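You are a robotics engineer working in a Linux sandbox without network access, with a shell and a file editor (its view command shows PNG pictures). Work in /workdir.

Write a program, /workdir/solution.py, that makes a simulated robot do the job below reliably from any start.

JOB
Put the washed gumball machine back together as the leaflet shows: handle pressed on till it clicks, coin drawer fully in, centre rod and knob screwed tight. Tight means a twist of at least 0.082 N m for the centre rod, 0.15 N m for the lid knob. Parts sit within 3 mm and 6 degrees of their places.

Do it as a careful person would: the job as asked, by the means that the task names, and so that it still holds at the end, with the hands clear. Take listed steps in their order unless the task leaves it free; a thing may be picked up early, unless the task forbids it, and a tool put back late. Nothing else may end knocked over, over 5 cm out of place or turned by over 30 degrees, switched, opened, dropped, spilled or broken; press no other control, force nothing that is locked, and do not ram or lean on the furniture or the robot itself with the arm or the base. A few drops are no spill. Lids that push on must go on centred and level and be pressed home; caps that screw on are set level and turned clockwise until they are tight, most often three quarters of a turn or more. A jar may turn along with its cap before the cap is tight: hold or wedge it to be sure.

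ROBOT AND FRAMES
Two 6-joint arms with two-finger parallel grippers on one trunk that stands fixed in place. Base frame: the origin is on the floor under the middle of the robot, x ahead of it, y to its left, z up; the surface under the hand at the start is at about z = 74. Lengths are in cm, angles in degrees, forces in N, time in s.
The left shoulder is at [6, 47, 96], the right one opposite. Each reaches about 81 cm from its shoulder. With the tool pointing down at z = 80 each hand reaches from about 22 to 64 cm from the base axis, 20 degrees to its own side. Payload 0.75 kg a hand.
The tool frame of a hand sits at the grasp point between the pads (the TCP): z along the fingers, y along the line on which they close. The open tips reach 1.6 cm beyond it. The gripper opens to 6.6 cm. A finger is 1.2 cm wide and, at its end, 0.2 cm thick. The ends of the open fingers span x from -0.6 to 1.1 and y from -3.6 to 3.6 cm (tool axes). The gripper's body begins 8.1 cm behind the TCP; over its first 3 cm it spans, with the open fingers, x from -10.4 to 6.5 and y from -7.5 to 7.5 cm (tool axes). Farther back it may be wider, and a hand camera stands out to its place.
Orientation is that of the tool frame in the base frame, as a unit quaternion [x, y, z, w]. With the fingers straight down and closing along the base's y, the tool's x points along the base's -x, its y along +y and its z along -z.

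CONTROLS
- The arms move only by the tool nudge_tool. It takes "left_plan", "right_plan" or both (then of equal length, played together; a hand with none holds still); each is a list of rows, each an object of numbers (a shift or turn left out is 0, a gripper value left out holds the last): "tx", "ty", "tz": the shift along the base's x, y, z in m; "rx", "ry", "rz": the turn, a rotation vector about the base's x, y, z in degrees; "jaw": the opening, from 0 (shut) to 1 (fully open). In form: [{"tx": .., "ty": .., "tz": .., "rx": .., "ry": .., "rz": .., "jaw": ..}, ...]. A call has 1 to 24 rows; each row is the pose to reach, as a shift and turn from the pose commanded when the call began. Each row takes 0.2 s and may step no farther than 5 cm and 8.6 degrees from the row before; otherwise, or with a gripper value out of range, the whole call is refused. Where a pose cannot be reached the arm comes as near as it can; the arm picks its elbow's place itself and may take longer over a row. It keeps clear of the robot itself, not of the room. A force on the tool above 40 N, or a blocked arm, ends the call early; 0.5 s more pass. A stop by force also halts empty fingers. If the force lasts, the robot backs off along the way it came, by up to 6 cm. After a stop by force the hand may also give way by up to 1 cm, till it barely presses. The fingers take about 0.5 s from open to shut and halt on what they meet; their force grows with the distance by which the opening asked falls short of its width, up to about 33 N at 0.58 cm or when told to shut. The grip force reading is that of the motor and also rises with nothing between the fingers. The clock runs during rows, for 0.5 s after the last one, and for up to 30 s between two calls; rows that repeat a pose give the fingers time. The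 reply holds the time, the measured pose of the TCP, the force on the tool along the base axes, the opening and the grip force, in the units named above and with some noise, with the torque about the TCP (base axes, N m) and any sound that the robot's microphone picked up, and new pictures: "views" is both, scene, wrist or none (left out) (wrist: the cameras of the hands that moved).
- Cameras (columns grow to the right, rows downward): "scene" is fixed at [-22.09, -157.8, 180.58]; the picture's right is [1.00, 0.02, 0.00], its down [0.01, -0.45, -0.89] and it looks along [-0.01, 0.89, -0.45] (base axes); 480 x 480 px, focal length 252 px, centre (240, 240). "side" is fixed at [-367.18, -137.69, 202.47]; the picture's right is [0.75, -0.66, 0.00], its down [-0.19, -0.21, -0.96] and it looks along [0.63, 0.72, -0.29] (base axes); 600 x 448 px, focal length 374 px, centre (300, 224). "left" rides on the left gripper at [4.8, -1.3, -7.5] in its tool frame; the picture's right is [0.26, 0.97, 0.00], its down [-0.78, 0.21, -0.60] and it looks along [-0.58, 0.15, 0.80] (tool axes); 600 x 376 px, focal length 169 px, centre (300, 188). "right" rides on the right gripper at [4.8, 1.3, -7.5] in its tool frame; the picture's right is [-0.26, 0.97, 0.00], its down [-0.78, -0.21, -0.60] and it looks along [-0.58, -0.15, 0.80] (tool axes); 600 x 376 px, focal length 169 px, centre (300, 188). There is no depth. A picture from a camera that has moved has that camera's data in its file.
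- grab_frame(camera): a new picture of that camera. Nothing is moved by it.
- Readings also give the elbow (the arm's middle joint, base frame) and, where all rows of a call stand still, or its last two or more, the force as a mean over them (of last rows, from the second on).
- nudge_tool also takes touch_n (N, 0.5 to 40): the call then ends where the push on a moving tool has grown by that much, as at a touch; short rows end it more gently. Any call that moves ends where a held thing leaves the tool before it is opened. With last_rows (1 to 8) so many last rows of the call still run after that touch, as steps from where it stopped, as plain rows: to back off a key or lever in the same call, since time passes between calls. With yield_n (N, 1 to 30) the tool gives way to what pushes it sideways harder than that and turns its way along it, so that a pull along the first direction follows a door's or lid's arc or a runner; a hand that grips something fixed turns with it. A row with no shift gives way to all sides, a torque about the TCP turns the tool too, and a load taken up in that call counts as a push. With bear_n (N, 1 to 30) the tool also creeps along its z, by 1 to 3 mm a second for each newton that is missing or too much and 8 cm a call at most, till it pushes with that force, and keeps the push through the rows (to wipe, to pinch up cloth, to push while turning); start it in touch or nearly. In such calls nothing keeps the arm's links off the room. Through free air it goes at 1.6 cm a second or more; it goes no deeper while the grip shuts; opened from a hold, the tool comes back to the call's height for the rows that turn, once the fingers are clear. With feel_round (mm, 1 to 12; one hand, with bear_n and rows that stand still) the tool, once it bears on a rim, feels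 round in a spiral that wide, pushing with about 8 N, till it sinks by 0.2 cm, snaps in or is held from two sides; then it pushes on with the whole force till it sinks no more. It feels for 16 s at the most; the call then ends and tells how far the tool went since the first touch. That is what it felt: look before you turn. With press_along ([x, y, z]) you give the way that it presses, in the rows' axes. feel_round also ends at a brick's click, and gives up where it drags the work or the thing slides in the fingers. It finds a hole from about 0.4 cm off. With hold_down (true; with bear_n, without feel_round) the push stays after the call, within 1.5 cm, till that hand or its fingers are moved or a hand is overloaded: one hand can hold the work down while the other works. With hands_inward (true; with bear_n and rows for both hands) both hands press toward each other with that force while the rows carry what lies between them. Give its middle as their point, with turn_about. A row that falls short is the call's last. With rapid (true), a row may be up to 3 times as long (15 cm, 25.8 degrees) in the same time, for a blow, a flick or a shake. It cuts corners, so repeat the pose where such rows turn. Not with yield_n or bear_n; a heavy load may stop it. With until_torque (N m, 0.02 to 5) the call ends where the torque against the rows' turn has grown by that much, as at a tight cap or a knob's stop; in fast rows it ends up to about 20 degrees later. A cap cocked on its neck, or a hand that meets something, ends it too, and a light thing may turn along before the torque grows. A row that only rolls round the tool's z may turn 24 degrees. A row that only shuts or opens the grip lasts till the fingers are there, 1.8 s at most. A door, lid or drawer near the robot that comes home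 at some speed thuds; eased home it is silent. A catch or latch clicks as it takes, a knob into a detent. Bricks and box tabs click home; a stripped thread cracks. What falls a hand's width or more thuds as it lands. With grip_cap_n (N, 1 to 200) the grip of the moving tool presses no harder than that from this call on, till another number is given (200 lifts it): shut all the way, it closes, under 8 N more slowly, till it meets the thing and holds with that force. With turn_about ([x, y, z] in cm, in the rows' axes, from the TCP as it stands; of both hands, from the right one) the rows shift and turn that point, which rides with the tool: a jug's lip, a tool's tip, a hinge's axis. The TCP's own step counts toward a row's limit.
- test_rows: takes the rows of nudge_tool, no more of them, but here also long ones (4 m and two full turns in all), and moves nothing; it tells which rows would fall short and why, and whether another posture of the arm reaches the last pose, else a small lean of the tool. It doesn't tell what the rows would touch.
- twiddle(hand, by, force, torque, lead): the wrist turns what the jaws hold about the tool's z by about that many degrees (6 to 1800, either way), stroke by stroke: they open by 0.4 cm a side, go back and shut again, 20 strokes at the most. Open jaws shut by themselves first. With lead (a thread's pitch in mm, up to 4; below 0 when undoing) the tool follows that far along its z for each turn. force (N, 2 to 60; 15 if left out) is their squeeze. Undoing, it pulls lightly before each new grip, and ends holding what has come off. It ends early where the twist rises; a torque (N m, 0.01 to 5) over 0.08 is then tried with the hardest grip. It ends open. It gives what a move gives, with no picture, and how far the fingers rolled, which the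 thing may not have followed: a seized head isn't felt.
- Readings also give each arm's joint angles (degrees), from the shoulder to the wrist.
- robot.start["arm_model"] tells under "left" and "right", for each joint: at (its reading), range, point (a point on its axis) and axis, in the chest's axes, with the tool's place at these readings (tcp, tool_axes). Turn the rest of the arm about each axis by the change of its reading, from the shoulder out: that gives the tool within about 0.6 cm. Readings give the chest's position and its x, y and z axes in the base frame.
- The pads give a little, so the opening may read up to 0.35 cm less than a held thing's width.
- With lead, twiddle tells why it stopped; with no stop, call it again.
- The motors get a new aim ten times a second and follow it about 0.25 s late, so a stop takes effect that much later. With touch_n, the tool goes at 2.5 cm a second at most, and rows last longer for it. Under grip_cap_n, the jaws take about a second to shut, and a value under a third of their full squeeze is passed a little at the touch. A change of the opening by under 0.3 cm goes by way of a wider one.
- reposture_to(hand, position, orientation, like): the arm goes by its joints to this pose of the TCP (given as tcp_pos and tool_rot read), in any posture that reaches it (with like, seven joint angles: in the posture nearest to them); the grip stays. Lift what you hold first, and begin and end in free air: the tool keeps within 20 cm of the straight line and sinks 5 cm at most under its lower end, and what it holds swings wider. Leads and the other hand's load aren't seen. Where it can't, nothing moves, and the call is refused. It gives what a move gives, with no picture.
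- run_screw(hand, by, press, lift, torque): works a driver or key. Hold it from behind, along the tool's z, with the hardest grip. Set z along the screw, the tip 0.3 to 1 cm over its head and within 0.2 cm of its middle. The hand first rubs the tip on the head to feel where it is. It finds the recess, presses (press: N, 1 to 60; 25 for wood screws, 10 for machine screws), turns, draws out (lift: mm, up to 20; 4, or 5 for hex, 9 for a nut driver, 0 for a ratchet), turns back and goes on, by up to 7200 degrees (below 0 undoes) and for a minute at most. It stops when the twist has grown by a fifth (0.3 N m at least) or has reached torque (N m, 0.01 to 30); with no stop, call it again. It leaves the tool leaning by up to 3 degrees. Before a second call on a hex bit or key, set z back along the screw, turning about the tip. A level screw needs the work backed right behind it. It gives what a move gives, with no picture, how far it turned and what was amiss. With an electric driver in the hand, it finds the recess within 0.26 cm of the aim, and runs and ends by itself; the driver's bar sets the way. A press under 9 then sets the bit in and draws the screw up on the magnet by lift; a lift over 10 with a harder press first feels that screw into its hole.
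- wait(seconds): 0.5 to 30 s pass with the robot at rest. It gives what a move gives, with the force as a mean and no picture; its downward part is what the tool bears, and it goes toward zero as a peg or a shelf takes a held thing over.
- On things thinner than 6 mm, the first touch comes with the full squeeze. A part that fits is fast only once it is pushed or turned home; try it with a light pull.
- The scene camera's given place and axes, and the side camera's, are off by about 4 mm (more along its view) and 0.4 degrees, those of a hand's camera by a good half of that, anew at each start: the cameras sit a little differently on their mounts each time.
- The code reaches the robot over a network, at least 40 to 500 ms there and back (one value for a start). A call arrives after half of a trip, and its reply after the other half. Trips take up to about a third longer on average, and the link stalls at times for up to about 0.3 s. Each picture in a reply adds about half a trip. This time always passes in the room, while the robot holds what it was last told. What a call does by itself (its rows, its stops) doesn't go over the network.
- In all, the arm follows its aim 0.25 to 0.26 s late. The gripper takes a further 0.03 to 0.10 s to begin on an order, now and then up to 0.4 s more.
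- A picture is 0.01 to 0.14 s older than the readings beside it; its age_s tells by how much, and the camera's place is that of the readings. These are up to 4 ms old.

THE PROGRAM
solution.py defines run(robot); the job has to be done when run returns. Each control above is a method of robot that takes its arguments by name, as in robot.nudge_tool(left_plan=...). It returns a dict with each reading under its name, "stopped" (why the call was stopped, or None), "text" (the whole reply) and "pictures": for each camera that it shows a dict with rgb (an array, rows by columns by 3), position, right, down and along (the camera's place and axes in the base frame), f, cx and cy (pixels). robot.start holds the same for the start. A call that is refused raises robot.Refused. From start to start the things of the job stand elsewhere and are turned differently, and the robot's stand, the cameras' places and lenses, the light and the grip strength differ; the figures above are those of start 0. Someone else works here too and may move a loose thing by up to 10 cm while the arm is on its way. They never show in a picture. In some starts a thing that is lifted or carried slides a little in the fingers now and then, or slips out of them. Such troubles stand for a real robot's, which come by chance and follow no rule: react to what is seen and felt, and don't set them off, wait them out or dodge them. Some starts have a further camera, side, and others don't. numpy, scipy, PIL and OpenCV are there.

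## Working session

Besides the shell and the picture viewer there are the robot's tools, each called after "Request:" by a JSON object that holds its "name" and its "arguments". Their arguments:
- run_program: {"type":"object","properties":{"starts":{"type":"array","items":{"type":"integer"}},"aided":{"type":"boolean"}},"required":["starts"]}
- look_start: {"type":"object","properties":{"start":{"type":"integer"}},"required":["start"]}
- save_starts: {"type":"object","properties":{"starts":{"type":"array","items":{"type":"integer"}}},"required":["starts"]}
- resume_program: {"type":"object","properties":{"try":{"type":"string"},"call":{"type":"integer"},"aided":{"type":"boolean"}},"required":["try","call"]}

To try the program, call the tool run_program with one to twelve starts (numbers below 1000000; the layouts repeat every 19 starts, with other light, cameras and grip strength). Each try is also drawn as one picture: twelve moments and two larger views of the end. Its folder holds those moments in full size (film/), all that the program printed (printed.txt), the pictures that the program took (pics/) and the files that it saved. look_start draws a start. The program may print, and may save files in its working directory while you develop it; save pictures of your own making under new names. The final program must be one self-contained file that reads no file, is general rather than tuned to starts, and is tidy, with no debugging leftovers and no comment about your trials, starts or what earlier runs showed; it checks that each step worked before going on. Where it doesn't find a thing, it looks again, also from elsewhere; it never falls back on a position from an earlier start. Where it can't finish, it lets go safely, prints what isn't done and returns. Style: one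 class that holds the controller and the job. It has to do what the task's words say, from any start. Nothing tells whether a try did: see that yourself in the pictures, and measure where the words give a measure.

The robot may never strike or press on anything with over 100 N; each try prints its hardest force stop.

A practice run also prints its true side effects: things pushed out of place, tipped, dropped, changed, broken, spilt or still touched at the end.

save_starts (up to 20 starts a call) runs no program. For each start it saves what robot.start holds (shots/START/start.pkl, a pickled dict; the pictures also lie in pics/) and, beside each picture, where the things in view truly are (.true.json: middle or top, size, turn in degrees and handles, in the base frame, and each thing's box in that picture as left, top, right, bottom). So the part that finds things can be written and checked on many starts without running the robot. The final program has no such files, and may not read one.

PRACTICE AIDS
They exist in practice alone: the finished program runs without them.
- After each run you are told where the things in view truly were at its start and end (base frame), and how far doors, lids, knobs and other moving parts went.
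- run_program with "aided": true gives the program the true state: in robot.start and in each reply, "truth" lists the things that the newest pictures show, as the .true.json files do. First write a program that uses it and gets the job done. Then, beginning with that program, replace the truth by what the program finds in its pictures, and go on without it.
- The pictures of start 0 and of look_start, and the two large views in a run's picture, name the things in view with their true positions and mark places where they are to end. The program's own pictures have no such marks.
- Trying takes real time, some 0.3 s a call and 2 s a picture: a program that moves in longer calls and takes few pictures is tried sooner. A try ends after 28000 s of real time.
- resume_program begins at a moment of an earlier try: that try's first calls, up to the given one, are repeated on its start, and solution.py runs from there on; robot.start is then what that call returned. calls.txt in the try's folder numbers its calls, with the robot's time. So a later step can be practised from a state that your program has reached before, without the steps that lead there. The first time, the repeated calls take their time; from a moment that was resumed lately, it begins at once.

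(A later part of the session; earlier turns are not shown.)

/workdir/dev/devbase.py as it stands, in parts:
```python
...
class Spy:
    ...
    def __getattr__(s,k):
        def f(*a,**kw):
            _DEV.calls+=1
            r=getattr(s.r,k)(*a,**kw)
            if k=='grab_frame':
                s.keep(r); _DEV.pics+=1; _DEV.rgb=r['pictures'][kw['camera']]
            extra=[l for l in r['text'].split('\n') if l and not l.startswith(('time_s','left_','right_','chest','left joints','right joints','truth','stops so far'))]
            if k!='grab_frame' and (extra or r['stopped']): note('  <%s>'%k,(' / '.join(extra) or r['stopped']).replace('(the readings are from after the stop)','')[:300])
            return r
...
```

Request:
{"name": "run_program", "arguments": {"starts": [44,49,50,51,52,53,54,55,56,38], "aided": true}}

```text
start 44: the program ran to its end; ended at 1779 s after 869 calls; force stops 0; side effects: none; picture: runs/031_start44/film.png
truly, at the start (base frame, cm): gumball machine body middle [47.1, -11.0, 78.5], turned -65.0 degrees; coin drawer middle [69.5, -30.7, 75.3], turned -117.0 degrees; gumball chute middle [34.0, -12.7, 75.7], turned -85.0 degrees; coin plate middle [60.4, -19.3, 74.8], turned -10.0 degrees; dispensing wheel middle [38.8, 7.0, 75.0], turned -7.0 degrees; baffle plate middle [43.2, -42.2, 74.7], turned 164.0 degrees; globe ring middle [55.4, 32.0, 74.8], turned -165.0 degrees; gumball globe middle [61.3, 13.0, 79.0], turned 155.0 degrees; globe lid middle [36.9, 26.1, 75.1], turned -109.0 degrees; turning handle middle [46.7, -28.3, 75.2], turned -150.0 degrees; centre rod middle [55.3, -28.4, 81.9], turned -77.0 degrees; lid knob middle [38.0, -25.4, 74.9], turned 124.0 degrees
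truly, at the end (base frame, cm): gumball machine body middle [37.3, -6.1, 78.5], turned -4.0 degrees; coin drawer middle [41.2, -6.0, 75.9], turned -5.0 degrees; gumball chute middle [36.8, -12.7, 76.3], turned -4.0 degrees; coin plate middle [36.9, -12.1, 80.4], turned -4.0 degrees; dispensing wheel middle [37.3, -5.7, 81.2], turned -4.0 degrees; baffle plate middle [37.3, -5.7, 82.9], turned -5.0 degrees; globe ring middle [37.3, -5.8, 83.4], turned 79.0 degrees; gumball globe middle [37.3, -5.8, 88.3], turned 111.0 degrees; globe lid middle [37.3, -5.7, 93.7], turned -30.0 degrees; turning handle middle [36.8, -13.1, 79.5], turned 176.0 degrees; centre rod middle [37.3, -5.7, 88.6], turned -30.0 degrees; lid knob middle [37.3, -5.7, 95.8], turned -119.0 degrees; folded teal t-shirt middle [42.1, 54.0, 77.1], turned -89.0 degrees; folded teal t-shirt middle [42.0, 53.2, 75.0], turned -91.0 degrees
T1009 the globe ring slipped out of the fingers

start 49: the program ran to its end; ended at 531 s after 169 calls; force stops 0; side effects: none; picture: runs/031_start49/film.png
truly, at the start (base frame, cm): gumball machine body middle [43.6, -10.3, 78.5], turned -146.0 degrees; coin drawer middle [64.4, -5.8, 75.3], turned 158.0 degrees; gumball chute middle [31.4, 8.8, 75.7], turned 72.0 degrees; coin plate middle [36.2, -30.3, 74.8], turned -11.0 degrees; dispensing wheel middle [48.2, 22.3, 75.0], turned 91.0 degrees; baffle plate middle [51.6, -32.0, 74.7], turned -150.0 degrees; globe ring middle [67.8, 43.6, 74.8], turned 154.0 degrees; gumball globe middle [63.6, 10.2, 79.0], turned 24.0 degrees; globe lid middle [37.2, 39.4, 75.1], turned 166.0 degrees; turning handle middle [37.8, 3.9, 75.2], turned -99.0 degrees; centre rod middle [58.0, -19.2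, 81.9], turned -85.0 degrees; lid knob middle [70.0, -23.9, 74.9], turned -84.0 degrees; rod rest middle [58.0, -19.2, 75.5], turned -85.0 degrees
truly, at the end (base frame, cm): gumball machine body middle [33.9, -7.6, 78.5], turned 55.0 degrees; coin drawer middle [72.4, 6.4, 75.3], turned -95.0 degrees; gumball chute middle [31.4, 8.8, 75.7], turned 72.0 degrees; coin plate middle [36.2, -30.3, 74.8], turned -11.0 degrees; dispensing wheel middle [48.2, 22.3, 75.0], turned 91.0 degrees; baffle plate middle [51.6, -32.0, 74.7], turned -150.0 degrees; globe ring middle [67.8, 43.6, 74.8], turned 154.0 degrees; gumball globe middle [63.6, 10.2, 79.0], turned 24.0 degrees; globe lid middle [37.2, 39.4, 75.1], turned 166.0 degrees; turning handle middle [35.7, -43.1, 75.2], turned 36.0 degrees; centre rod middle [58.0, -19.2, 81.9], turned -85.0 degrees; lid knob middle [70.0, -23.9, 74.9], turned -84.0 degrees
T313 the coin drawer was missed
T327 the coin drawer is out of reach
T375 the coin drawer is out of reach
T396 the coin drawer is out of reach
T410 the coin drawer is out of reach
T474 the coin drawer is out of reach
T495 the coin drawer is out of reach
T509 the coin drawer is out of reach
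Not done: coin drawer, chute, coin plate, handle, dispensing wheel, baffle plate, centre rod, globe ring, globe, lid, lid knob

start 50: the program ran to its end; ended at 2714 s after 1223 calls; force stops 0; side effects: none; picture: runs/031_start50/film.png
truly, at the start (base frame, cm): gumball machine body middle [63.7, -18.8, 78.5], turned 71.0 degrees; coin drawer middle [49.2, -54.8, 75.3], turned -15.0 degrees; gumball chute middle [45.8, -45.3, 75.7], turned 13.0 degrees; coin plate middle [45.2, -33.4, 74.8], turned 133.0 degrees; dispensing wheel middle [36.1, -1.0, 75.0], turned -7.0 degrees; globe ring middle [58.7, 23.5, 74.8], turned -169.0 degrees; gumball globe middle [57.3, 4.5, 79.0], turned 20.0 degrees; globe lid middle [34.7, 16.3, 75.1], turned 161.0 degrees; turning handle middle [38.5, -34.3, 75.2], turned -61.0 degrees; centre rod middle [59.3, -34.2, 81.9], turned -69.0 degrees; lid knob middle [31.8, -55.4, 74.9], turned -153.0 degrees; rod rest middle [59.3, -34.2, 75.5], turned -69.0 degrees
truly, at the end (base frame, cm): gumball machine body middle [32.2, -14.0, 78.5], turned -140.0 degrees; dispensing wheel middle [32.4, -14.3, 81.2], turned -140.0 degrees; baffle plate middle [32.4, -14.2, 82.9], turned 41.0 degrees; globe ring middle [32.3, -14.3, 83.4], turned 112.0 degrees; gumball globe middle [32.3, -14.3, 88.3], turned -130.0 degrees; globe lid middle [32.4, -14.3, 93.7], turned -119.0 degrees; centre rod middle [32.4, -14.3, 88.6], turned 75.0 degrees; lid knob middle [32.4, -14.3, 95.8], turned -27.0 degrees; folded teal t-shirt middle [42.1, 44.0, 77.1], turned -89.0 degrees; folded teal t-shirt middle [42.0, 43.2, 75.0], turned -91.0 degrees
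T971 the globe was missed
T1027 the globe was missed
T1365 the dispensing wheel was missed
T1397 the dispensing wheel was missed
T1456 the dispensing wheel was missed
T1646 the baffle plate was missed
T1682 the baffle plate was missed
T1740 the baffle plate was missed
T1840 the baffle plate lies askew

start 51: the program ran to its end; ended at 1508 s after 702 calls; force stops 0; side effects: none; picture: runs/031_start51/film.png
truly, at the start (base frame, cm): gumball machine body middle [46.5, -11.4, 78.5], turned -42.0 degrees; coin drawer middle [62.2, -24.7, 75.3], turned 6.0 degrees; gumball chute middle [66.1, -8.8, 75.7], turned -124.0 degrees; coin plate middle [37.8, -25.4, 74.8], turned 96.0 degrees; dispensing wheel middle [42.1, 6.1, 75.0], turned 112.0 degrees; baffle plate middle [73.5, -50.7, 74.7], turned 134.0 degrees; globe ring middle [63.8, 19.6, 74.8], turned 156.0 degrees; gumball globe middle [63.0, 3.0, 79.0], turned -90.0 degrees; globe lid middle [47.8, 23.6, 75.1], turned 36.0 degrees; turning handle middle [38.9, -46.4, 75.2], turned 29.0 degrees; centre rod middle [53.7, -40.7, 81.9], turned -88.0 degrees; lid knob middle [63.6, -33.8, 74.9], turned 118.0 degrees; rod rest middle [53.7, -40.7, 75.5], turned -88.0 degrees
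truly, at the end (base frame, cm): gumball machine body middle [40.3, -9.6, 78.5], turned -108.0 degrees; coin drawer middle [39.5, -13.4, 75.9], turned -108.0 degrees; coin plate middle [34.6, -7.8, 80.4], turned -108.0 degrees; dispensing wheel middle [40.7, -9.8, 81.2], turned 132.0 degrees; baffle plate middle [40.7, -9.8, 82.9], turned 72.0 degrees; globe ring middle [40.7, -9.7, 83.4], turned 114.0 degrees; gumball globe middle [40.7, -9.8, 88.3], turned -117.0 degrees; globe lid middle [40.7, -9.7, 93.7], turned 73.0 degrees; centre rod middle [40.7, -9.8, 88.6], turned -2.0 degrees; lid knob middle [40.7, -9.8, 95.8], turned 66.0 degrees; folded teal t-shirt middle [47.1, 49.0, 77.1], turned -89.0 degrees; folded teal t-shirt middle [47.0, 48.2, 75.0], turned -91.0 degrees
T469 the coin plate slipped out of the fingers

start 52: the program ran to its end; ended at 1559 s after 703 calls; force stops 0; side effects: none; picture: runs/031_start52/film.png
truly, at the start (base frame, cm): gumball machine body middle [42.5, -9.7, 78.5], turned 106.0 degrees; coin drawer middle [58.6, -7.6, 75.3], turned 9.0 degrees; gumball chute middle [32.0, 11.4, 75.7], turned -22.0 degrees; coin plate middle [50.3, -26.5, 74.8], turned -160.0 degrees; dispensing wheel middle [50.0, 19.3, 75.0], turned 120.0 degrees; baffle plate middle [37.5, -33.3, 74.7], turned -61.0 degrees; globe ring middle [68.6, 44.0, 74.8], turned -102.0 degrees; gumball globe middle [68.1, 16.6, 79.0], turned -152.0 degrees; globe lid middle [41.6, 39.9, 75.1], turned -49.0 degrees; turning handle middle [55.6, -18.2, 75.2], turned -178.0 degrees; centre rod middle [64.8, -18.2, 81.9], turned -89.0 degrees; lid knob middle [30.8, -13.9, 74.9], turned -38.0 degrees
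truly, at the end (base frame, cm): gumball machine body middle [34.1, -3.6, 78.5], turned 37.0 degrees; coin drawer middle [37.0, -0.8, 75.9], turned 38.0 degrees; gumball chute middle [38.1, -8.8, 76.3], turned 37.0 degrees; coin plate middle [37.8, -8.3, 80.4], turned 37.0 degrees; dispensing wheel middle [33.9, -3.3, 81.2], turned 38.0 degrees; baffle plate middle [33.9, -3.2, 82.9], turned -142.0 degrees; globe ring middle [33.9, -3.3, 83.4], turned 176.0 degrees; gumball globe middle [33.9, -3.3, 88.3], turned -174.0 degrees; globe lid middle [33.8, -3.3, 93.7], turned 6.0 degrees; turning handle middle [38.4, -9.1, 79.5], turned 37.0 degrees; centre rod middle [33.9, -3.2, 88.6], turned 167.0 degrees; lid knob middle [33.9, -3.2, 95.8], turned 109.0 degrees
T138 the body is not where it was
T1096 the globe ring slipped out of the fingers

start 53: the program ran to its end; ended at 1658 s after 759 calls; force stops 0; side effects: none; picture: runs/031_start53/film.png
truly, at the start (base frame, cm): gumball machine body middle [52.9, -18.4, 78.5], turned -155.0 degrees; coin drawer middle [30.1, -13.0, 75.3], turned -170.0 degrees; gumball chute middle [32.3, -2.3, 75.7], turned -51.0 degrees; coin plate middle [38.7, -31.1, 74.8], turned 74.0 degrees; dispensing wheel middle [44.1, 16.6, 75.0], turned -127.0 degrees; baffle plate middle [53.5, -45.5, 74.7], turned -38.0 degrees; globe ring middle [60.3, 18.7, 74.8], turned -107.0 degrees; gumball globe middle [51.4, -1.0, 79.0], turned 96.0 degrees; globe lid middle [33.5, 30.7, 75.1], turned -164.0 degrees; turning handle middle [32.2, -25.5, 75.2], turned 93.0 degrees; centre rod middle [56.2, -31.0, 81.9], turned -88.0 degrees; lid knob middle [34.5, -20.6, 74.9], turned -96.0 degrees; rod rest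 middle [56.2, -31.0, 75.5], turned -88.0 degrees
truly, at the end (base frame, cm): gumball machine body middle [33.2, -5.6, 78.5], turned -125.0 degrees; coin drawer middle [31.3, -8.9, 75.9], turned -125.0 degrees; gumball chute middle [27.8, -1.8, 76.3], turned -125.0 degrees; coin plate middle [28.3, -2.1, 80.4], turned -125.0 degrees; dispensing wheel middle [33.5, -5.8, 81.2], turned 116.0 degrees; baffle plate middle [33.5, -5.7, 82.9], turned -125.0 degrees; globe ring middle [33.5, -5.8, 83.4], turned -151.0 degrees; gumball globe middle [33.6, -5.7, 88.3], turned 8.0 degrees; globe lid middle [33.5, -5.7, 93.7], turned -92.0 degrees; turning handle middle [27.4, -1.5, 79.5], turned -125.0 degrees; centre rod middle [33.5, -5.8, 88.6], turned 5.0 degrees; lid knob middle [33.5, -5.8, 95.8], turned 109.0 degrees; folded teal t-shirt middle [37.1, 54.0, 77.1], turned -89.0 degrees; folded teal t-shirt middle [37.0, 53.2, 75.0], turned -91.0 degrees
T401 the chute slipped out of the fingers

start 54: the program ran to its end; ended at 1663 s after 795 calls; force stops 1, the hardest at 40 N; side effects: none; picture: runs/031_start54/film.png
truly, at the start (base frame, cm): gumball machine body middle [33.0, 9.8, 78.5], turned -84.0 degrees; coin drawer middle [30.4, -12.0, 75.3], turned 14.0 degrees; gumball chute middle [39.8, -2.9, 75.7], turned -123.0 degrees; coin plate middle [43.8, -17.2, 74.8], turned 163.0 degrees; dispensing wheel middle [49.7, 10.9, 75.0], turned -177.0 degrees; baffle plate middle [48.9, -38.3, 74.7], turned -88.0 degrees; globe ring middle [51.0, 40.5, 74.8], turned -109.0 degrees; gumball globe middle [64.4, 9.8, 79.0], turned -171.0 degrees; globe lid middle [49.8, 26.4, 75.1], turned 174.0 degrees; turning handle middle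 [39.0, -10.5, 75.2], turned 52.0 degrees; centre rod middle [43.3, -25.8, 81.9], turned -95.0 degrees; lid knob middle [35.8, -33.3, 74.9], turned 73.0 degrees; rod rest middle [43.3, -25.8, 75.5], turned -95.0 degrees
truly, at the end (base frame, cm): gumball machine body middle [39.8, 7.3, 78.5], turned 152.0 degrees; coin drawer middle [36.0, 8.8, 75.9], turned 152.0 degrees; dispensing wheel middle [39.6, 6.9, 81.2], turned -88.0 degrees; baffle plate middle [39.6, 7.0, 82.9], turned 152.0 degrees; globe ring middle [39.6, 7.0, 83.4], turned -178.0 degrees; gumball globe middle [39.7, 6.9, 88.3], turned -176.0 degrees; globe lid middle [39.7, 6.9, 93.7], turned 141.0 degrees; centre rod middle [39.6, 7.0, 88.6], turned 144.0 degrees; lid knob middle [39.6, 7.0, 95.8], turned 36.0 degrees; folded teal t-shirt middle [37.1, 64.0, 77.1], turned -89.0 degrees
T198 the dispensing wheel slipped out of the fingers
T237 the dispensing wheel slipped out of the fingers

start 55: the program ran to its end; ended at 1670 s after 774 calls; force stops 1, the hardest at 40 N; side effects: none; picture: runs/031_start55/film.png
truly, at the start (base frame, cm): gumball machine body middle [67.2, -11.8, 78.5], turned 47.0 degrees; coin drawer middle [61.9, -47.8, 75.3], turned 180.0 degrees; gumball chute middle [52.5, -19.6, 75.7], turned 118.0 degrees; coin plate middle [34.3, -26.5, 74.8], turned -156.0 degrees; dispensing wheel middle [46.8, 5.7, 75.0], turned 75.0 degrees; baffle plate middle [48.0, -34.2, 74.7], turned 24.0 degrees; globe ring middle [54.1, 28.2, 74.8], turned 111.0 degrees; gumball globe middle [61.9, 8.9, 79.0], turned -103.0 degrees; globe lid middle [35.8, 22.0, 75.1], turned -46.0 degrees; turning handle middle [45.9, -18.3, 75.2], turned 36.0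 degrees; centre rod middle [61.2, -35.0, 81.9], turned -72.0 degrees; lid knob middle [32.9, -4.6, 74.9], turned 26.0 degrees; rod rest middle [61.2, -35.0, 75.5], turned -72.0 degrees
truly, at the end (base frame, cm): gumball machine body middle [32.6, 8.6, 78.5], turned 8.0 degrees; coin drawer middle [36.5, 9.6, 75.9], turned 9.0 degrees; coin plate middle [33.5, 2.6, 80.4], turned 8.0 degrees; dispensing wheel middle [32.6, 8.9, 81.2], turned 8.0 degrees; baffle plate middle [32.6, 9.0, 82.9], turned 8.0 degrees; globe ring middle [32.6, 8.9, 83.4], turned 93.0 degrees; gumball globe middle [32.6, 8.9, 88.3], turned -55.0 degrees; globe lid middle [32.6, 9.0, 93.7], turned -27.0 degrees; turning handle middle [33.6, 1.6, 79.5], turned -172.0 degrees; lid knob middle [32.6, 9.0, 95.8], turned 113.0 degrees; folded teal t-shirt middle [42.1, 54.0, 77.1], turned -89.0 degrees; folded teal t-shirt middle [42.0, 53.2, 75.0], turned -91.0 degrees
T192 the body was missed
T649 the coin plate slipped out of the fingers

start 56: the program ran to its end; ended at 2503 s after 1058 calls; force stops 11, the hardest at 40 N; side effects: none; picture: runs/031_start56/film.png
truly, at the start (base frame, cm): gumball machine body middle [63.0, -9.7, 78.5], turned 97.0 degrees; coin drawer middle [49.4, -14.4, 75.3], turned -62.0 degrees; coin plate middle [40.8, -18.8, 74.8], turned -93.0 degrees; dispensing wheel middle [39.3, 12.2, 75.0], turned -115.0 degrees; baffle plate middle [61.5, -40.8, 74.7], turned -27.0 degrees; globe ring middle [50.6, 37.8, 74.8], turned -37.0 degrees; gumball globe middle [60.3, 12.3, 79.0], turned -16.0 degrees; globe lid middle [34.3, 32.3, 75.1], turned -179.0 degrees; turning handle middle [37.0, -36.6, 75.2], turned 102.0 degrees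; centre rod middle [52.8, -26.7, 81.9], turned -114.0 degrees; lid knob middle [47.1, 0.6, 74.9], turned 131.0 degrees; rod rest middle [52.8, -26.7, 75.5], turned -114.0 degrees
truly, at the end (base frame, cm): gumball machine body middle [33.7, -7.9, 78.5], turned 50.0 degrees; gumball chute middle [38.8, -12.0, 76.3], turned 50.0 degrees; coin plate middle [38.3, -11.7, 80.4], turned 50.0 degrees; dispensing wheel middle [33.3, -7.7, 81.2], turned -71.0 degrees; baffle plate middle [33.4, -7.5, 82.9], turned 50.0 degrees; globe ring middle [33.4, -7.6, 83.4], turned -126.0 degrees; gumball globe middle [60.3, 12.3, 79.0], turned -16.0 degrees; globe lid middle [34.3, 32.3, 75.1], turned -179.0 degrees; turning handle middle [39.1, -12.4, 79.5], turned -130.0 degrees; centre rod middle [33.4, -7.6, 88.6], turned 81.0 degrees; lid knob middle [47.1, 0.6, 74.9], turned 131.0 degrees; folded teal t-shirt middle [42.1, 64.0, 77.1], turned -89.0 degrees
T214 something has been moved
T257 something has been moved
T1427 the globe ring is not in the hand
T1561 the globe ring is nowhere to be seen
T1694 the globe ring is nowhere to be seen
T1855 the globe ring is nowhere to be seen
T2033 the globe ring is nowhere to be seen
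T2173 the globe ring is nowhere to be seen
T2328 the globe ring is nowhere to be seen
T2488 the globe ring is nowhere to be seen
Not done: globe ring, globe, lid, lid knob

start 38: the program ran to its end; ended at 1805 s after 819 calls; force stops 1, the hardest at 40 N; side effects: none; picture: runs/031_start38/film.png
truly, at the start (base frame, cm): gumball machine body middle [43.9, -4.8, 78.5], turned -8.0 degrees; coin drawer middle [36.2, -29.2, 75.3], turned -167.0 degrees; gumball chute middle [62.3, 0.1, 75.7], turned 102.0 degrees; coin plate middle [45.8, -16.7, 74.8], turned -74.0 degrees; dispensing wheel middle [36.5, 14.1, 75.0], turned -152.0 degrees; baffle plate middle [61.0, -30.3, 74.7], turned 98.0 degrees; globe ring middle [58.9, 29.9, 74.8], turned 136.0 degrees; gumball globe middle [55.9, 14.1, 79.0], turned 1.0 degrees; globe lid middle [37.7, 40.3, 75.1], turned 162.0 degrees; turning handle middle [62.7, -18.0, 75.2], turned 129.0 degrees; centre rod middle [47.3, -26.9, 81.9], turned -68.0 degrees; rod rest middle [47.3, -26.9, 75.5], turned -68.0 degrees
truly, at the end (base frame, cm): gumball machine body middle [33.3, -4.9, 78.5], turned 46.0 degrees; coin drawer middle [35.7, -1.8, 75.9], turned 47.0 degrees; gumball chute middle [38.1, -9.5, 76.3], turned 46.0 degrees; coin plate middle [37.6, -9.0, 80.4], turned 46.0 degrees; dispensing wheel middle [32.9, -4.6, 81.2], turned 165.0 degrees; baffle plate middle [33.0, -4.6, 82.9], turned 47.0 degrees; globe ring middle [33.0, -4.6, 83.4], turned 125.0 degrees; gumball globe middle [33.1, -4.6, 88.3], turned 8.0 degrees; globe lid middle [33.1, -4.6, 93.7], turned -146.0 degrees; turning handle middle [38.4, -9.8, 79.5], turned 46.0 degrees; centre rod middle [33.0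, -4.6, 88.6], turned 120.0 degrees; lid knob middle [33.0, -4.6, 95.8], turned -129.0 degrees; folded teal t-shirt middle [42.1, 64.0, 77.1], turned -89.0 degrees
T1685 the lid knob slipped out of the fingers
```

```bash
cd /workdir; grep -n -A22 "MOVE drawer" runs/031_start49/notes.txt | head -40 | cut -c1-200; echo; grep -n -B26 -A22 "ring is not in the hand" runs/031_start56/notes.txt | cut -c1-220
```

```text
136:[293 c109 p35] MOVE drawer 20.48 [37.93 15.93]
137-[293 c109 p35]   take drawer right lean -50.00 cost 20.48
138-[293 c110 p35]   <nudge_tool> head pan, tilt: [-1.1, 52.6]
139-[299 c111 p36]    fit drawer pic 35 score 0.61 weight 77.66 share 0.54 off [-0.21  0.11  0.11  0.01  0.07 -0.29] sd [0.2 0.2 0.2 0.5 0.5 0.6]
140-[299 c111 p36]    fit drawer pic 35 score 0.24 weight 75.72 share 0.55 off [-0.1   0.22  0.56 -0.45 -0.18 -0.39] sd [0.2 0.2 0.2 0.5 0.5 0.6]
141-[299 c111 p36]    fit drawer pic 35 score 0.32 weight 71.45 share 0.53 off [ 0.3  -0.18  0.09 -0.14 -0.14  0.07] sd [0.2 0.2 0.2 0.5 0.5 0.6]
142-[299 c111 p36]    fit drawer pic 35 score 0.31 weight 82.14 share 0.62 off [ 0.32 -0.38  0.04 -0.46 -0.27 -0.06] sd [0.2 0.2 0.2 0.5 0.5 0.6]
143-[299 c111 p36]    fit drawer pic 35 score 0.60 weight 77.75 share 0.54 off [-0.21  0.12  0.11 -0.02  0.19 -0.31] sd [0.1 0.1 0.1 0.2 0.3 0.4]
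144-[299 c112 p36]   <nudge_tool> head pan, tilt: [-1.1, 52.6]
145-[302 c113 p37]    fit drawer pic 36 score 0.60 weight 78.97 share 0.47 off [-0.08  0.1   0.05  0.01 -0.28  0.01] sd [0.2 0.2 0.2 0.5 0.5 0.6]
146-[302 c113 p37]    fit drawer pic 36 score 0.29 weight 72.69 share 0.48 off [ 0.02  0.18 -0.04 -0.45  0.56 -0.2 ] sd [0.2 0.2 0.2 0.5 0.5 0.6]
147-[302 c113 p37]    fit drawer pic 36 score 0.31 weight 66.45 share 0.45 off [-0.4   0.08  0.36  0.16  0.2  -0.03] sd [0.2 0.2 0.2 0.5 0.5 0.6]
148-[302 c113 p37]    fit drawer pic 36 score 0.38 weight 83.63 share 0.55 off [ 0.16 -0.3  -0.03 -0.09 -0.36 -0.18] sd [0.2 0.2 0.2 0.5 0.5 0.6]
149-[302 c113 p37]    fit drawer pic 36 score 0.58 weight 79.17 share 0.47 off [-0.08  0.1   0.05 -0.01  0.01 -0.15] sd [0.1 0.1 0.1 0.2 0.3 0.4]
150-[302 c114 p37]   <nudge_tool> head pan, tilt: [-1.1, 52.6]
151-[304 c115 p37]   <nudge_tool> head pan, tilt: [-1.1, 52.6]
152-[306 c116 p37]   <nudge_tool> head pan, tilt: [-1.1, 52.6]
153-[307 c117 p37]   <nudge_tool> head pan, tilt: [-1.1, 52.6]
154-[309 c118 p37]   <nudge_tool> head pan, tilt: [-1.1, 52.6]
155-[310 c119 p37]   <nudge_tool> head pan, tilt: [-1.1, 52.6]
156-[312 c120 p37]   <nudge_tool> head pan, tilt: [-1.1, 52.6]
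157-[313 c120 p37]   gaps [0.0, 0.0]
158-[313 c120 p37] TROUBLE the coin drawer was missed lose < lose < take < take < pick
--
169:[327 c127 p39] MOVE drawer inf [0. 0.]
170-[327 c127 p39] TROUBLE the coin drawer is out of reach move < move < fetch < fetch < bring_in
171-[327 c128 p39]   <nudge_tool> head pan, tilt: [-1.1, 52.6]
172-[343 c129 p39]   <nudge_tool> head pan, tilt: [-1.1, 52.6]
173-[344 c130 p39]   <nudge_tool> head pan, tilt: [-1.1, 52.6]
174-[346 c130 p39] FIND body
175-[346 c131 p39]   <nudge_tool> head pan, tilt: [-1.1, 52.6]
176-[350 c132 p40]   identify body False [ 0.06 -0.32 -0.24  0.    0.   -0.4 ]
177-[350 c133 p40]   <nudge_tool> head pan, tilt: [-1.1, 52.6]
178-[358 c134 p41]   found [33.91 -7.54 73.75] 54.73
179-[358 c134 p41]    truth body [33.9, -7.6, 78.5] yaw 55.00 tilt 0 [74.0, 83.0]
180-[358 c134 p41] FIND drawer
181-[358 c135 p41]   <nudge_tool> head pan, tilt: [-1.1, 52.6]
182-[367 c136 p41]   <nudge_tool> head pan, tilt: [-1.1, 52.6]
183-[372 c137 p41]   <nudge_tool> head pan, tilt: [-1.1, 52.6]
184-[375 c138 p42]   found [72.95  6.   73.75] -95.84

1094-[1404 c682 p166]      offset enter [-0.03  0.24  0.49] [ 0.2  0.2 -0.5] [ 16. -22.   6.]
1095-[1404 c683 p166]   <reposture_to> stopped (left hand): the force on the tool passed its limit at 40 N ; the commanded pose is now the measured one
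1096-[1414 c688 p166]   <nudge_tool> stopped in row 5 (left hand): the force on the tool passed its limit at 40 N ; the commanded pose is now the measured one
1097-[1418 c691 p166]   <nudge_tool> stopped in row 3 (left hand): the force on the tool passed its limit at 40 N ; the commanded pose is now the measured one
1098-[1420 c693 p166]   <nudge_tool> stopped in row 6 (left hand): the force on the tool passed its limit at 40 N ; the commanded pose is now the measured one
1099-[1425 c696 p166]   <nudge_tool> stopped in row 5 (left hand): the force on the tool passed its limit at 40 N ; the commanded pose is now the measured one
1100-[1427 c697 p167]    fit ring pic 166 score 0.15 weight 144.76 share 0.36 off [ 0.  0.  0. -0.  0. -0.] sd [0. 0. 0. 0. 0. 0.]
1101-[1427 c697 p167]    fit ring pic 166 score 0.17 weight 145.80 share 0.37 off [ 0.05  0.02 -0.02 -0.08  0.58  0.14] sd [0.1 0.  0.1 0.2 1.2 0.3]
1102-[1427 c697 p167]    fit ring pic 166 score 0.18 weight 145.78 share 0.36 off [ 0.03  0.03  0.07 -0.79 -0.17 -0.06] sd [0.1 0.1 0.1 0.8 1.5 0.8]
1103-[1427 c697 p167]    fit ring pic 166 score 0.19 weight 139.90 share 0.37 off [-0.21 -0.04  0.03 -0.35  1.89 -0.43] sd [0.1 0.1 0.1 0.8 1.5 0.9]
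1104-[1427 c697 p167]    fit ring pic 166 score 0.21 weight 151.56 share 0.38 off [-0.14  0.07 -0.08  0.19  4.87  0.34] sd [0.1 0.1 0.1 0.8 1.5 0.8]
1105-[1427 c697 p167]    fit ring pic 166 score 0.22 weight 138.95 share 0.36 off [-0.05 -0.03 -0.02  0.31  0.04 -0.18] sd [0.1 0.1 0.1 0.8 1.4 0.9]
1106-[1427 c697 p167]    fit ring pic 166 score 0.22 weight 148.51 share 0.38 off [-0.09  0.06 -0.12  0.36 -0.07 -0.59] sd [0.1 0.1 0.1 0.8 1.5 0.8]
1107-[1427 c697 p167]    fit ring pic 166 score 0.22 weight 138.83 share 0.36 off [-0.01 -0.01 -0.01  0.22 -0.17 -0.06] sd [0.1 0.1 0.1 0.8 1.4 0.9]
1108-[1427 c697 p167]    fit ring pic 166 score 0.20 weight 147.36 share 0.37 off [-0.14 -0.01  0.09 -1.15 -0.03 -0.79] sd [0.1 0.1 0.1 0.8 1.5 0.8]
1109-[1427 c697 p167]    fit ring pic 166 score 0.21 weight 139.32 share 0.36 off [ 0.04 -0.03  0.13 -0.91  0.04  0.1 ] sd [0.1 0.1 0.1 0.8 1.4 0.9]
1110-[1427 c697 p167]    fit ring pic 166 score 0.23 weight 150.70 share 0.39 off [-0.04  0.12 -0.57 -0.42  5.06  1.18] sd [0.3 0.1 0.3 0.5 2.4 0.7]
1111-[1427 c697 p167]    fit ring pic 166 score 0.16 weight 141.04 share 0.35 off [-0.01  0.04 -0.09 -0.12  1.21  0.24] sd [0.1 0.  0.1 0.6 3.4 0.8]
1112-[1427 c697 p167]    fit ring pic 166 score 0.17 weight 150.27 share 0.39 off [ 0.09  0.01  0.06 -0.05 -0.87 -0.16] sd [0.1 0.  0.1 0.6 3.4 0.8]
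1113-[1427 c697 p167]    fit ring pic 166 score 0.18 weight 146.00 share 0.36 off [ 0.   -0.01 -0.01  0.04  0.11  0.08] sd [0.1 0.  0.1 0.6 3.4 0.8]
1114-[1427 c697 p167]    fit ring pic 166 score 0.19 weight 168.07 share 0.43 off [ 0.1   0.01  0.05 -0.64  5.07  1.29] sd [0.1 0.  0.1 0.6 3.4 0.8]
1115-[1427 c697 p167]    fit ring pic 166 score 0.15 weight 150.34 share 0.35 off [-0.05 -0.01  0.   -0.08  0.99  0.19] sd [0.1 0.  0.1 0.6 3.4 0.8]
1116-[1427 c697 p167]    fit ring pic 166 score 0.20 weight 164.54 share 0.42 off [-0.13  0.02 -0.16  0.18  0.8   0.03] sd [0.1 0.  0.1 0.6 3.4 0.8]
1117-[1427 c697 p167]    fit ring pic 166 score 0.16 weight 155.00 share 0.35 off [ 0.05  0.   -0.03  0.26 -0.37 -0.01] sd [0.1 0.  0.1 0.6 3.4 0.8]
1118-[1427 c697 p167]    fit ring pic 166 score 0.21 weight 173.01 share 0.45 off [ 0.02  0.01 -0.05  0.35 -2.39 -0.54] sd [0.1 0.  0.1 0.6 3.4 0.8]
1119-[1427 c697 p167]   gaps [2.32, 0.27]
1120:[1427 c697 p167] TROUBLE the globe ring is not in the hand lose < lose < check_held < sight < review
1121-[1434 c701 p167] FIND ring
1122-[1441 c703 p168]   identify ring False
1123-[1445 c705 p169]   identify ring False
1124-[1452 c707 p170]   identify ring False
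1125-[1459 c710 p171]   identify ring False
1126-[1464 c712 p172]   identify ring False
1127-[1473 c715 p173]   identify ring False
1128-[1483 c718 p174]   identify ring False
1129-[1492 c721 p175]   identify ring False
1130-[1502 c724 p176]   identify ring False
1131-[1506 c726 p177]   identify ring False
1132-[1512 c728 p178]   identify ring False
1133-[1521 c731 p179]   identify ring False
1134-[1526 c733 p180]   identify ring False
1135-[1533 c735 p181]   identify ring False
1136-[1538 c737 p182]   identify ring False
1137-[1542 c739 p183]   identify ring False
1138-[1552 c742 p184]   identify ring False
1139-[1561 c745 p185]   identify ring False
1140-[1561 c745 p185] TROUBLE the globe ring is nowhere to be seen find < find < persist
1141-[1568 c748 p185] FIND body
1142-[1578 c751 p186]   found [32.81 -7.51 73.88] 49.51
```

```bash
cd /workdir && sed -i "s/'truth','stops so far'/'truth','stops so far','head pan'/" dev/devbase.py; grep -v "head pan" runs/031_start56/notes.txt | awk '/INSTALL ring/{f=1} f' | grep -v "fit ring" | head -60 | cut -c1-200; cat dev/pp.py | head -30; python dev/pp.py 031s49:35,36,37,38 cols=2
```

```text
[1107 c528 p136] INSTALL ring
[1107 c528 p136]   take ring left lean 30.00 cost 2.07
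[1131 c536 p138]     gap 1.03 of 0.45
[1133 c538 p139]   fetched ring hold [-0.3   0.31 -0.4   1.89 -1.29 -1.61]
[1142 c541 p140]    fit machine pic 139 score 0.68 weight 76.64 share 0.14 off [ 0.02 -0.08  0.03 -0.03  0.    0.26] sd [0.2 0.2 0.1 0.2 0.2 0.4]
[1147 c543 p141]    fit machine pic 140 score 0.44 weight 219.46 share 0.17 off [-0.02 -0.06  0.12 -0.17  0.14 -0.21] sd [0.1 0.1 0.1 0.2 0.2 0.3]
[1151 c545 p142]    fit machine pic 141 score 0.42 weight 177.20 share 0.14 off [-0.01 -0.02  0.06  0.07  0.03 -0.02] sd [0.1 0.1 0.1 0.2 0.2 0.3]
[1160 c551 p143]    fit machine pic 142 score 0.42 weight 178.15 share 0.14 off [-0.01 -0.01  0.07  0.11  0.02  0.1 ] sd [0.2 0.2 0.1 0.2 0.2 1.7]
[1160 c551 p143]      offset enter [ 0.13 -0.15  0.67] [-3.8 -0.9 -1.1] [-2.  2. -1.]
[1160 c551 p143]     stir
[1167 c553 p144]    fit machine pic 143 score 0.47 weight 152.63 share 0.10 off [-0.04 -0.01  0.08  0.04 -0.03  0.83] sd [0.2 0.2 0.1 0.2 0.2 1.7]
[1167 c553 p144]      offset enter [ 0.21 -0.07  0.55] [-1.1 -1.5 -1. ] [-9. 12. -2.]
[1185 c563 p145]    fit machine pic 144 score 0.44 weight 167.27 share 0.10 off [-0.07 -0.01  0.04 -0.06  0.27 -0.25] sd [0.2 0.2 0.1 0.2 0.2 1.7]
[1185 c563 p145]      offset enter [-0.04 -0.19  0.52] [-2.5 -1.4 -0.8] [ 3. -5. -0.]
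[1185 c563 p145]     stir
[1192 c565 p146]    fit machine pic 145 score 0.46 weight 157.65 share 0.10 off [-0.02  0.01  0.05  0.07  0.09  0.08] sd [0.2 0.2 0.1 0.2 0.2 1.7]
[1192 c565 p146]      offset enter [ 0.11 -0.15  0.59] [-1.4 -1.9 -0.7] [-4.  4. -2.]
[1202 c571 p147]    fit machine pic 146 score 0.48 weight 160.19 share 0.11 off [-0.03 -0.01  0.03  0.11 -0.03 -0.03] sd [0.2 0.2 0.1 0.2 0.2 1.7]
[1202 c571 p147]      offset enter [ 0.16 -0.18  0.6 ] [-1.9 -1.6 -0.4] [ 6. -8.  0.]
[1202 c571 p147]     stir
[1209 c573 p148]    fit machine pic 147 score 0.46 weight 153.18 share 0.10 off [ 0.03  0.06 -0.    0.2  -0.04 -0.2 ] sd [0.2 0.2 0.1 0.2 0.2 1.7]
[1209 c573 p148]      offset enter [ 0.15 -0.08  0.6 ] [-1.8 -1.8  0.1] [  7. -10.   0.]
[1227 c583 p149]    fit machine pic 148 score 0.44 weight 154.33 share 0.10 off [ 0.03  0.14  0.02  0.42  0.09 -0.68] sd [0.2 0.2 0.1 0.2 0.2 1.7]
[1227 c583 p149]      offset enter [-0.    0.11  0.24] [-0.5 -0.8 -0.2] [-1.  2.  1.]
[1227 c583 p149]     stir
[1234 c585 p150]    fit machine pic 149 score 0.41 weight 151.47 share 0.10 off [-0.07  0.12  0.06  0.42  0.24 -0.23] sd [0.2 0.2 0.1 0.2 0.2 1.7]
[1234 c585 p150]      offset enter [0.01 0.08 0.21] [-0.2 -0.9 -0.2] [  8. -10.   1.]
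[1250 c595 p151]    fit machine pic 150 score 0.41 weight 160.11 share 0.11 off [-0.03  0.13  0.06  0.43  0.21 -0.24] sd [0.2 0.2 0.1 0.2 0.2 1.7]
[1250 c595 p151]      offset enter [-0.01  0.07  0.24] [-0.  -0.7  0.7] [-5.  7. -2.]
[1250 c595 p151]     stir
[1256 c597 p152]    fit machine pic 151 score 0.42 weight 156.75 share 0.10 off [-0.07  0.09  0.06 -0.06  0.09  0.28] sd [0.2 0.2 0.1 0.2 0.2 1.7]
[1256 c597 p152]      offset enter [0.03 0.1  0.23] [-0.4 -0.1 -0.9] [ 12. -16.   5.]
[1273 c607 p153]    fit machine pic 152 score 0.46 weight 153.09 share 0.10 off [ 0.01 -0.03  0.04 -0.02 -0.1  -0.01] sd [0.2 0.2 0.1 0.2 0.2 1.7]
[1273 c607 p153]      offset enter [0.02 0.1  0.23] [-0.8 -0.3 -1.1] [-7.  9.  1.]
[1273 c607 p153]     stir
[1279 c609 p154]    fit machine pic 153 score 0.44 weight 147.78 share 0.10 off [-0.    0.01  0.04 -0.01 -0.04 -0.08] sd [0.2 0.2 0.1 0.2 0.2 1.7]
[1279 c609 p154]      offset enter [0.02 0.1  0.25] [-0.1 -0.5  0.3] [ 0. -1.  1.]
[1295 c619 p155]    fit machine pic 154 score 0.43 weight 151.23 share 0.10 off [ 0.02 -0.01  0.04 -0.01  0.   -0.04] sd [0.2 0.2 0.1 0.2 0.2 1.7]
[1295 c619 p155]      offset enter [0.02 0.11 0.29] [ 0.3 -0.5  0.8] [-1.  1.  3.]
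[1295 c619 p155]     stir
[1301 c621 p156]    fit machine pic 155 score 0.49 weight 150.26 share 0.10 off [-0.02 -0.01  0.02 -0.06 -0.07  0.04] sd [0.2 0.2 0.1 0.2 0.2 1.7]
[1301 c621 p156]      offset enter [0.02 0.13 0.25] [-0.7 -0.5 -1. ] [ 5. -7.  3.]
[1318 c631 p157]    fit machine pic 156 score 0.49 weight 136.06 share 0.09 off [ 0.02 -0.05  0.02 -0.09  0.02 -0.16] sd [0.2 0.2 0.1 0.2 0.2 1.7]
[1318 c631 p157]      offset enter [0.02 0.13 0.32] [ 0.2 -0.3  0.1] [-19.  28.  -1.]
[1318 c631 p157]     stir
[1324 c633 p158]    fit machine pic 157 score 0.47 weight 134.45 share 0.09 off [ 0.01 -0.04  0.03  0.03 -0.04 -0.44] sd [0.2 0.2 0.1 0.2 0.2 1.7]
[1324 c633 p158]      offset enter [0.06 0.14 0.24] [-0.3 -0.2  0.4] [-10.  15.  -0.]
[1334 c639 p159]    fit machine pic 158 score 0.47 weight 136.01 share 0.09 off [ 0.02 -0.12  0.07  0.23  0.08 -0.17] sd [0.2 0.2 0.1 0.2 0.2 1.7]
[1334 c639 p159]      offset enter [0.01 0.15 0.29] [-0.7 -0.8 -1. ] [-4.  5.  3.]
[1334 c639 p159]     stir
[1341 c641 p160]    fit machine pic 159 score 0.47 weight 136.05 share 0.09 off [-0.09 -0.1   0.03  0.34  0.07  0.68] sd [0.2 0.2 0.1 0.2 0.2 1.7]
[1341 c641 p160]      offset enter [0.   0.17 0.41] [ 0.5 -1.1 -0.6] [-20.  27.  -2.]
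[1357 c651 p161]    fit machine pic 160 score 0.44 weight 142.36 share 0.09 off [-0.06  0.02  0.07  0.45  0.14  0.21] sd [0.2 0.2 0.1 0.2 0.2 1.7]
[1357 c651 p161]      offset enter [-0.01  0.22  0.43] [ 0.  -1.1  0. ] [-9. 14. -0.]
[1357 c651 p161]     stir
[1357 c652 p161]   <nudge_tool> stopped in row 7 (left hand): the force on the tool passed its limit at 40 N ; the commanded pose is now the measured one
[1361 c653 p162]    fit machine pic 161 score 0.40 weight 140.14 share 0.09 off [-0.07  0.    0.04  0.26  0.12  0.07] sd [0.2 0.2 0.1 0.2 0.2 1.7]
[1361 c653 p162]      offset enter [-0.03  0.24  0.4 ] [-0.7 -1.  -0.5] [ 12. -17.   6.]
[1366 c656 p162]   <nudge_tool> stopped in row 3 (left hand): the force on the tool passed its limit at 40 N ; the commanded pose is now the measured one
[1376 c664 p162]   <nudge_tool> stopped in row 4 (left hand): the force on the tool passed its limit at 40 N ; the commanded pose is now the measured one
# python dev/pp.py run:id ... [zoom=name]
exec(open('/workdir/dev/pics.py').read().split("if __name__")[0])
o=dict(zoom=None,cols=3,w=600,h=376,dots=1,gamma=.7); ims=[];lab=[];C={}
for a in sys.argv[1:]:
    if '=' in a: k,v=a.split('='); o[k]=v if k=='zoom' else eval(v)
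for a in [a for a in sys.argv[1:] if ':' in a]:
    r,ids=a.split(':'); r=r.replace('s','_start'); L=getlog(r)['log']
    for i in ids.split(','):
        e=L[int(i)]; F={}
        for f in e['fits']:
            if f['name'] not in F or f['evidence']>F[f['name']]['evidence']: F[f['name']]=f
        ims.append(overlay(dict(e,fits=list(F.values())),o['zoom'],o['gamma'],(o['w'],o['h']),o['dots'])); lab.append('%s:%d %s '%(r[-7:],int(i)%len(L),e['side'][0])+' '.join('%s %.2f'%(f['name'],f['worth']) for f in F.values()))
sheet(ims,'/tmp/a.png',o['cols'],1,False,labels=lab)
```

View /tmp/a.png

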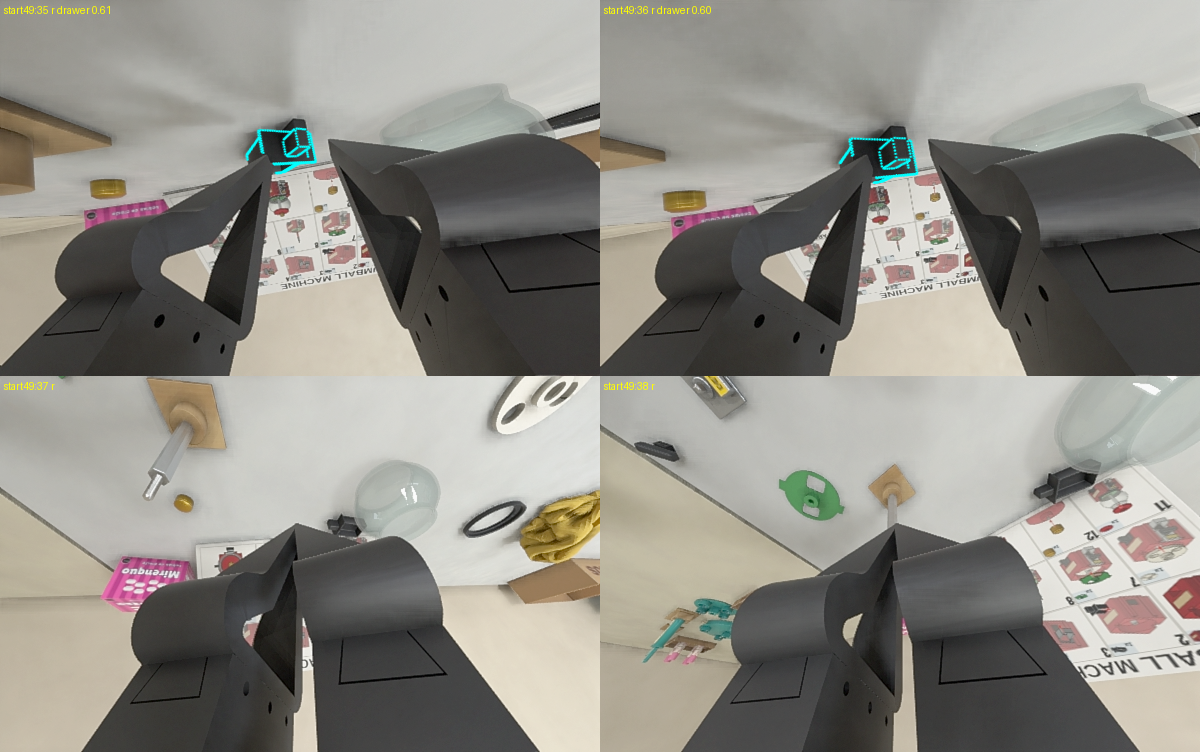

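```bash
cd /workdir && for s in 44 52 51 55 53 54 38; do echo == $s; grep -v -E "head pan|   fit " runs/031_start$s/notes.txt | grep -B5 -A6 "slipped out" | cut -c1-190; done; grep -c "slipped out" runs/029*/notes.txt
```

```text
== 44
[973 c480 p119]   take ring left lean 30.00 cost 2.15
[1002 c491 p121]     gap 1.02 of 0.45
[1005 c493 p122]   fetched ring hold [-0.17  0.32 -0.42  3.   -1.93 -0.45]
[1005 c494 p122]   <nudge_tool> stopped in row 9 (left hand): the held thing left the tool; the commanded pose is now the measured one
[1009 c494 p122]   gaps [2.3, 0.0]
[1009 c494 p122] TROUBLE the globe ring slipped out of the fingers lose < lose < command < send < send
[1015 c498 p122] FIND ring
[1019 c500 p123]   found [52.76 30.66 73.97] 0.02
[1019 c500 p123]    truth ring [52.7, 30.5, 74.8] yaw -167.00 tilt 0 [74.0, 75.6]
[1019 c500 p123] INSTALL ring
[1019 c500 p123]   take ring left lean 30.00 cost 2.16
[1037 c508 p125]     gap 1.03 of 0.45
== 52
[1064 c477 p123] INSTALL ring
[1064 c477 p123]   take ring left lean 30.00 cost 2.39
[1094 c489 p125]     gap 0.35 of 0.45
[1094 c490 p125]   <nudge_tool> stopped in row 9 (left hand): the held thing left the tool; the commanded pose is now the measured one
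[1096 c490 p125]   gaps [2.3, 0.01]
[1096 c490 p125] TROUBLE the globe ring slipped out of the fingers lose < lose < command < send < send
[1102 c494 p125] FIND ring
[1106 c496 p126]   found [68.44 43.78 73.58] 0.54
[1106 c496 p126]    truth ring [68.6, 44.2, 74.8] yaw -100.00 tilt 0 [74.0, 75.6]
[1106 c496 p126] INSTALL ring
[1106 c496 p126]   take ring left lean 30.00 cost 2.35
[1129 c505 p128]     gap 0.25 of 0.45
== 51
[437 c191 p57] MOVE plate 1.44 [ 39.42 -30.41]
[437 c191 p57]   take plate right lean 10.00 cost 1.44
[462 c199 p59]     gap 2.88 of 3.00
[465 c202 p60]   <nudge_tool> stopped in row 17 (right hand): the held thing left the tool; the commanded pose is now the measured one
[469 c202 p60]   gaps [0.0, 0.0]
[469 c202 p60] TROUBLE the coin plate slipped out of the fingers lose < lose < command < send < send
[475 c206 p60] FIND plate
[478 c208 p61]   found [ 38.79 -29.12  73.93] 51.33
[478 c208 p61]    truth plate [39.2, -29.5, 74.8] yaw 50.00 tilt 0 [74.0, 75.7]
[478 c208 p61] INSTALL plate
[478 c208 p61]   take plate right lean 35.00 cost 1.54
[509 c220 p63]     gap 2.90 of 3.00
== 55
[624 c278 p76] INSTALL plate
[624 c278 p76]   take plate right lean 40.00 cost 1.09
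[647 c289 p78]     gap 2.90 of 3.00
[647 c290 p78]   <nudge_tool> stopped in row 9 (right hand): the held thing left the tool; the commanded pose is now the measured one
[649 c290 p78]   gaps [0.0, 2.67]
[649 c290 p78] TROUBLE the coin plate slipped out of the fingers lose < lose < command < send < send
[655 c294 p78] FIND plate
[659 c296 p79]   found [ 33.69 -26.88  73.54] -155.31
[659 c296 p79]    truth plate [34.1, -26.4, 74.8] yaw -155.00 tilt 0 [74.0, 75.7]
[659 c296 p79] INSTALL plate
[659 c296 p79]   take plate right lean 35.00 cost 1.22
[684 c307 p81]     gap 2.90 of 3.00
== 53
[366 c149 p47]     gap 0.30 of 0.38
[387 c160 p50]    truth chute [34.3, -46.5, 75.7] yaw 48.00 tilt 0 [74.0, 77.4]
[387 c160 p50]   take chute right lean 25.00 cost 0.89
[398 c166 p52]     gap 3.12 of 3.10
[401 c167 p52]   gaps [0.0, 0.0]
[401 c167 p52] TROUBLE the chute slipped out of the fingers lose < lose < command < send < send
[401 c168 p52]   <reposture_to> stopped (right hand): the held thing left the tool; the commanded pose is now the measured one
[408 c172 p52] FIND chute
[410 c174 p53]   found [ 34.39 -47.01  73.86] 51.89
[410 c174 p53]    truth chute [34.8, -47.1, 75.7] yaw 52.00 tilt 0 [74.0, 77.4]
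[410 c174 p53] INSTALL chute
[410 c174 p53]   take chute right lean 25.00 cost 1.89
== 54
[164 c51 p19] INSTALL drawer
[164 c51 p19] MOVE wheel 1.86 [35.78 28.64]
[164 c51 p19]   take wheel left lean 10.00 cost 1.86
[195 c59 p21]     gap 2.66 of 2.78
[198 c60 p21]   gaps [0.0, 0.0]
[198 c60 p21] TROUBLE the dispensing wheel slipped out of the fingers lose < lose < command < send < send
[204 c64 p21] FIND wheel
[207 c66 p22]   found [50.11 10.47 73.8 ] 57.11
[207 c66 p22]    truth wheel [49.7, 10.9, 75.0] yaw 177.00 tilt 0 [74.0, 76.0]
[207 c66 p22] INSTALL drawer
[207 c66 p22] MOVE wheel 1.91 [33.78 30.46]
[207 c66 p22]   take wheel left lean 10.00 cost 1.91
[228 c74 p24]     gap 2.70 of 2.78
[237 c78 p25]   gaps [0.0, 0.0]
[237 c78 p25] TROUBLE the dispensing wheel slipped out of the fingers lose < lose < command < send < send
[243 c82 p25] FIND body
[246 c84 p26]   found [33.7   9.45 73.81] -85.09
[246 c84 p26]    truth body [33.0, 9.8, 78.5] yaw -84.00 tilt 0 [74.0, 83.0]
[246 c84 p26] FIND wheel
[253 c86 p27]   found [40.   24.88 73.81] -12.45
[253 c86 p27]    truth wheel [39.5, 25.3, 75.0] yaw 108.00 tilt 0 [74.0, 76.0]
== 38
[1681 c748 p177]   <nudge_tool> stopped in row 2 (right hand): the torque grew by the amount asked; the commanded pose is now the measured one
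[1682 c748 p177]     stroke False 1.51 z 22.92 gap 2.47
[1683 c749 p177]     roll 45 {} True 44.38 gap 1.96 m 0.07
[1683 c750 p177]   <reposture_to> stopped (right hand): the held thing left the tool; the commanded pose is now the measured one
[1685 c750 p177]   gaps [0.0, 3.69]
[1685 c750 p177] TROUBLE the lid knob slipped out of the fingers lose < lose < command < reposture < follow
[1691 c754 p177] FIND knob
[1694 c756 p178]   inspected knob [-0.05  0.11 -0.07  2.27 -1.17  3.22]
[1694 c756 p178]       TRUE knob in body [ 0.04  0.02 21.8 ] yaw -167.00 tilt 0 body [33.1, -4.7, 78.5] 50.00 0
[1694 c756 p178]   found [32.99 -4.18 94.92] 52.84
[1694 c756 p178]    truth knob [32.8, -4.4, 95.8] yaw -117.00 tilt 0 [94.9, 96.7]
[1694 c756 p178] INSTALL knob
runs/029_start0/notes.txt:0
runs/029_start1/notes.txt:0
runs/029_start10/notes.txt:0
runs/029_start11/notes.txt:0
runs/029_start2/notes.txt:0
runs/029_start3/notes.txt:0
runs/029_start5/notes.txt:0
runs/029_start7/notes.txt:0
runs/029_start8/notes.txt:0
runs/029_start9/notes.txt:0
```

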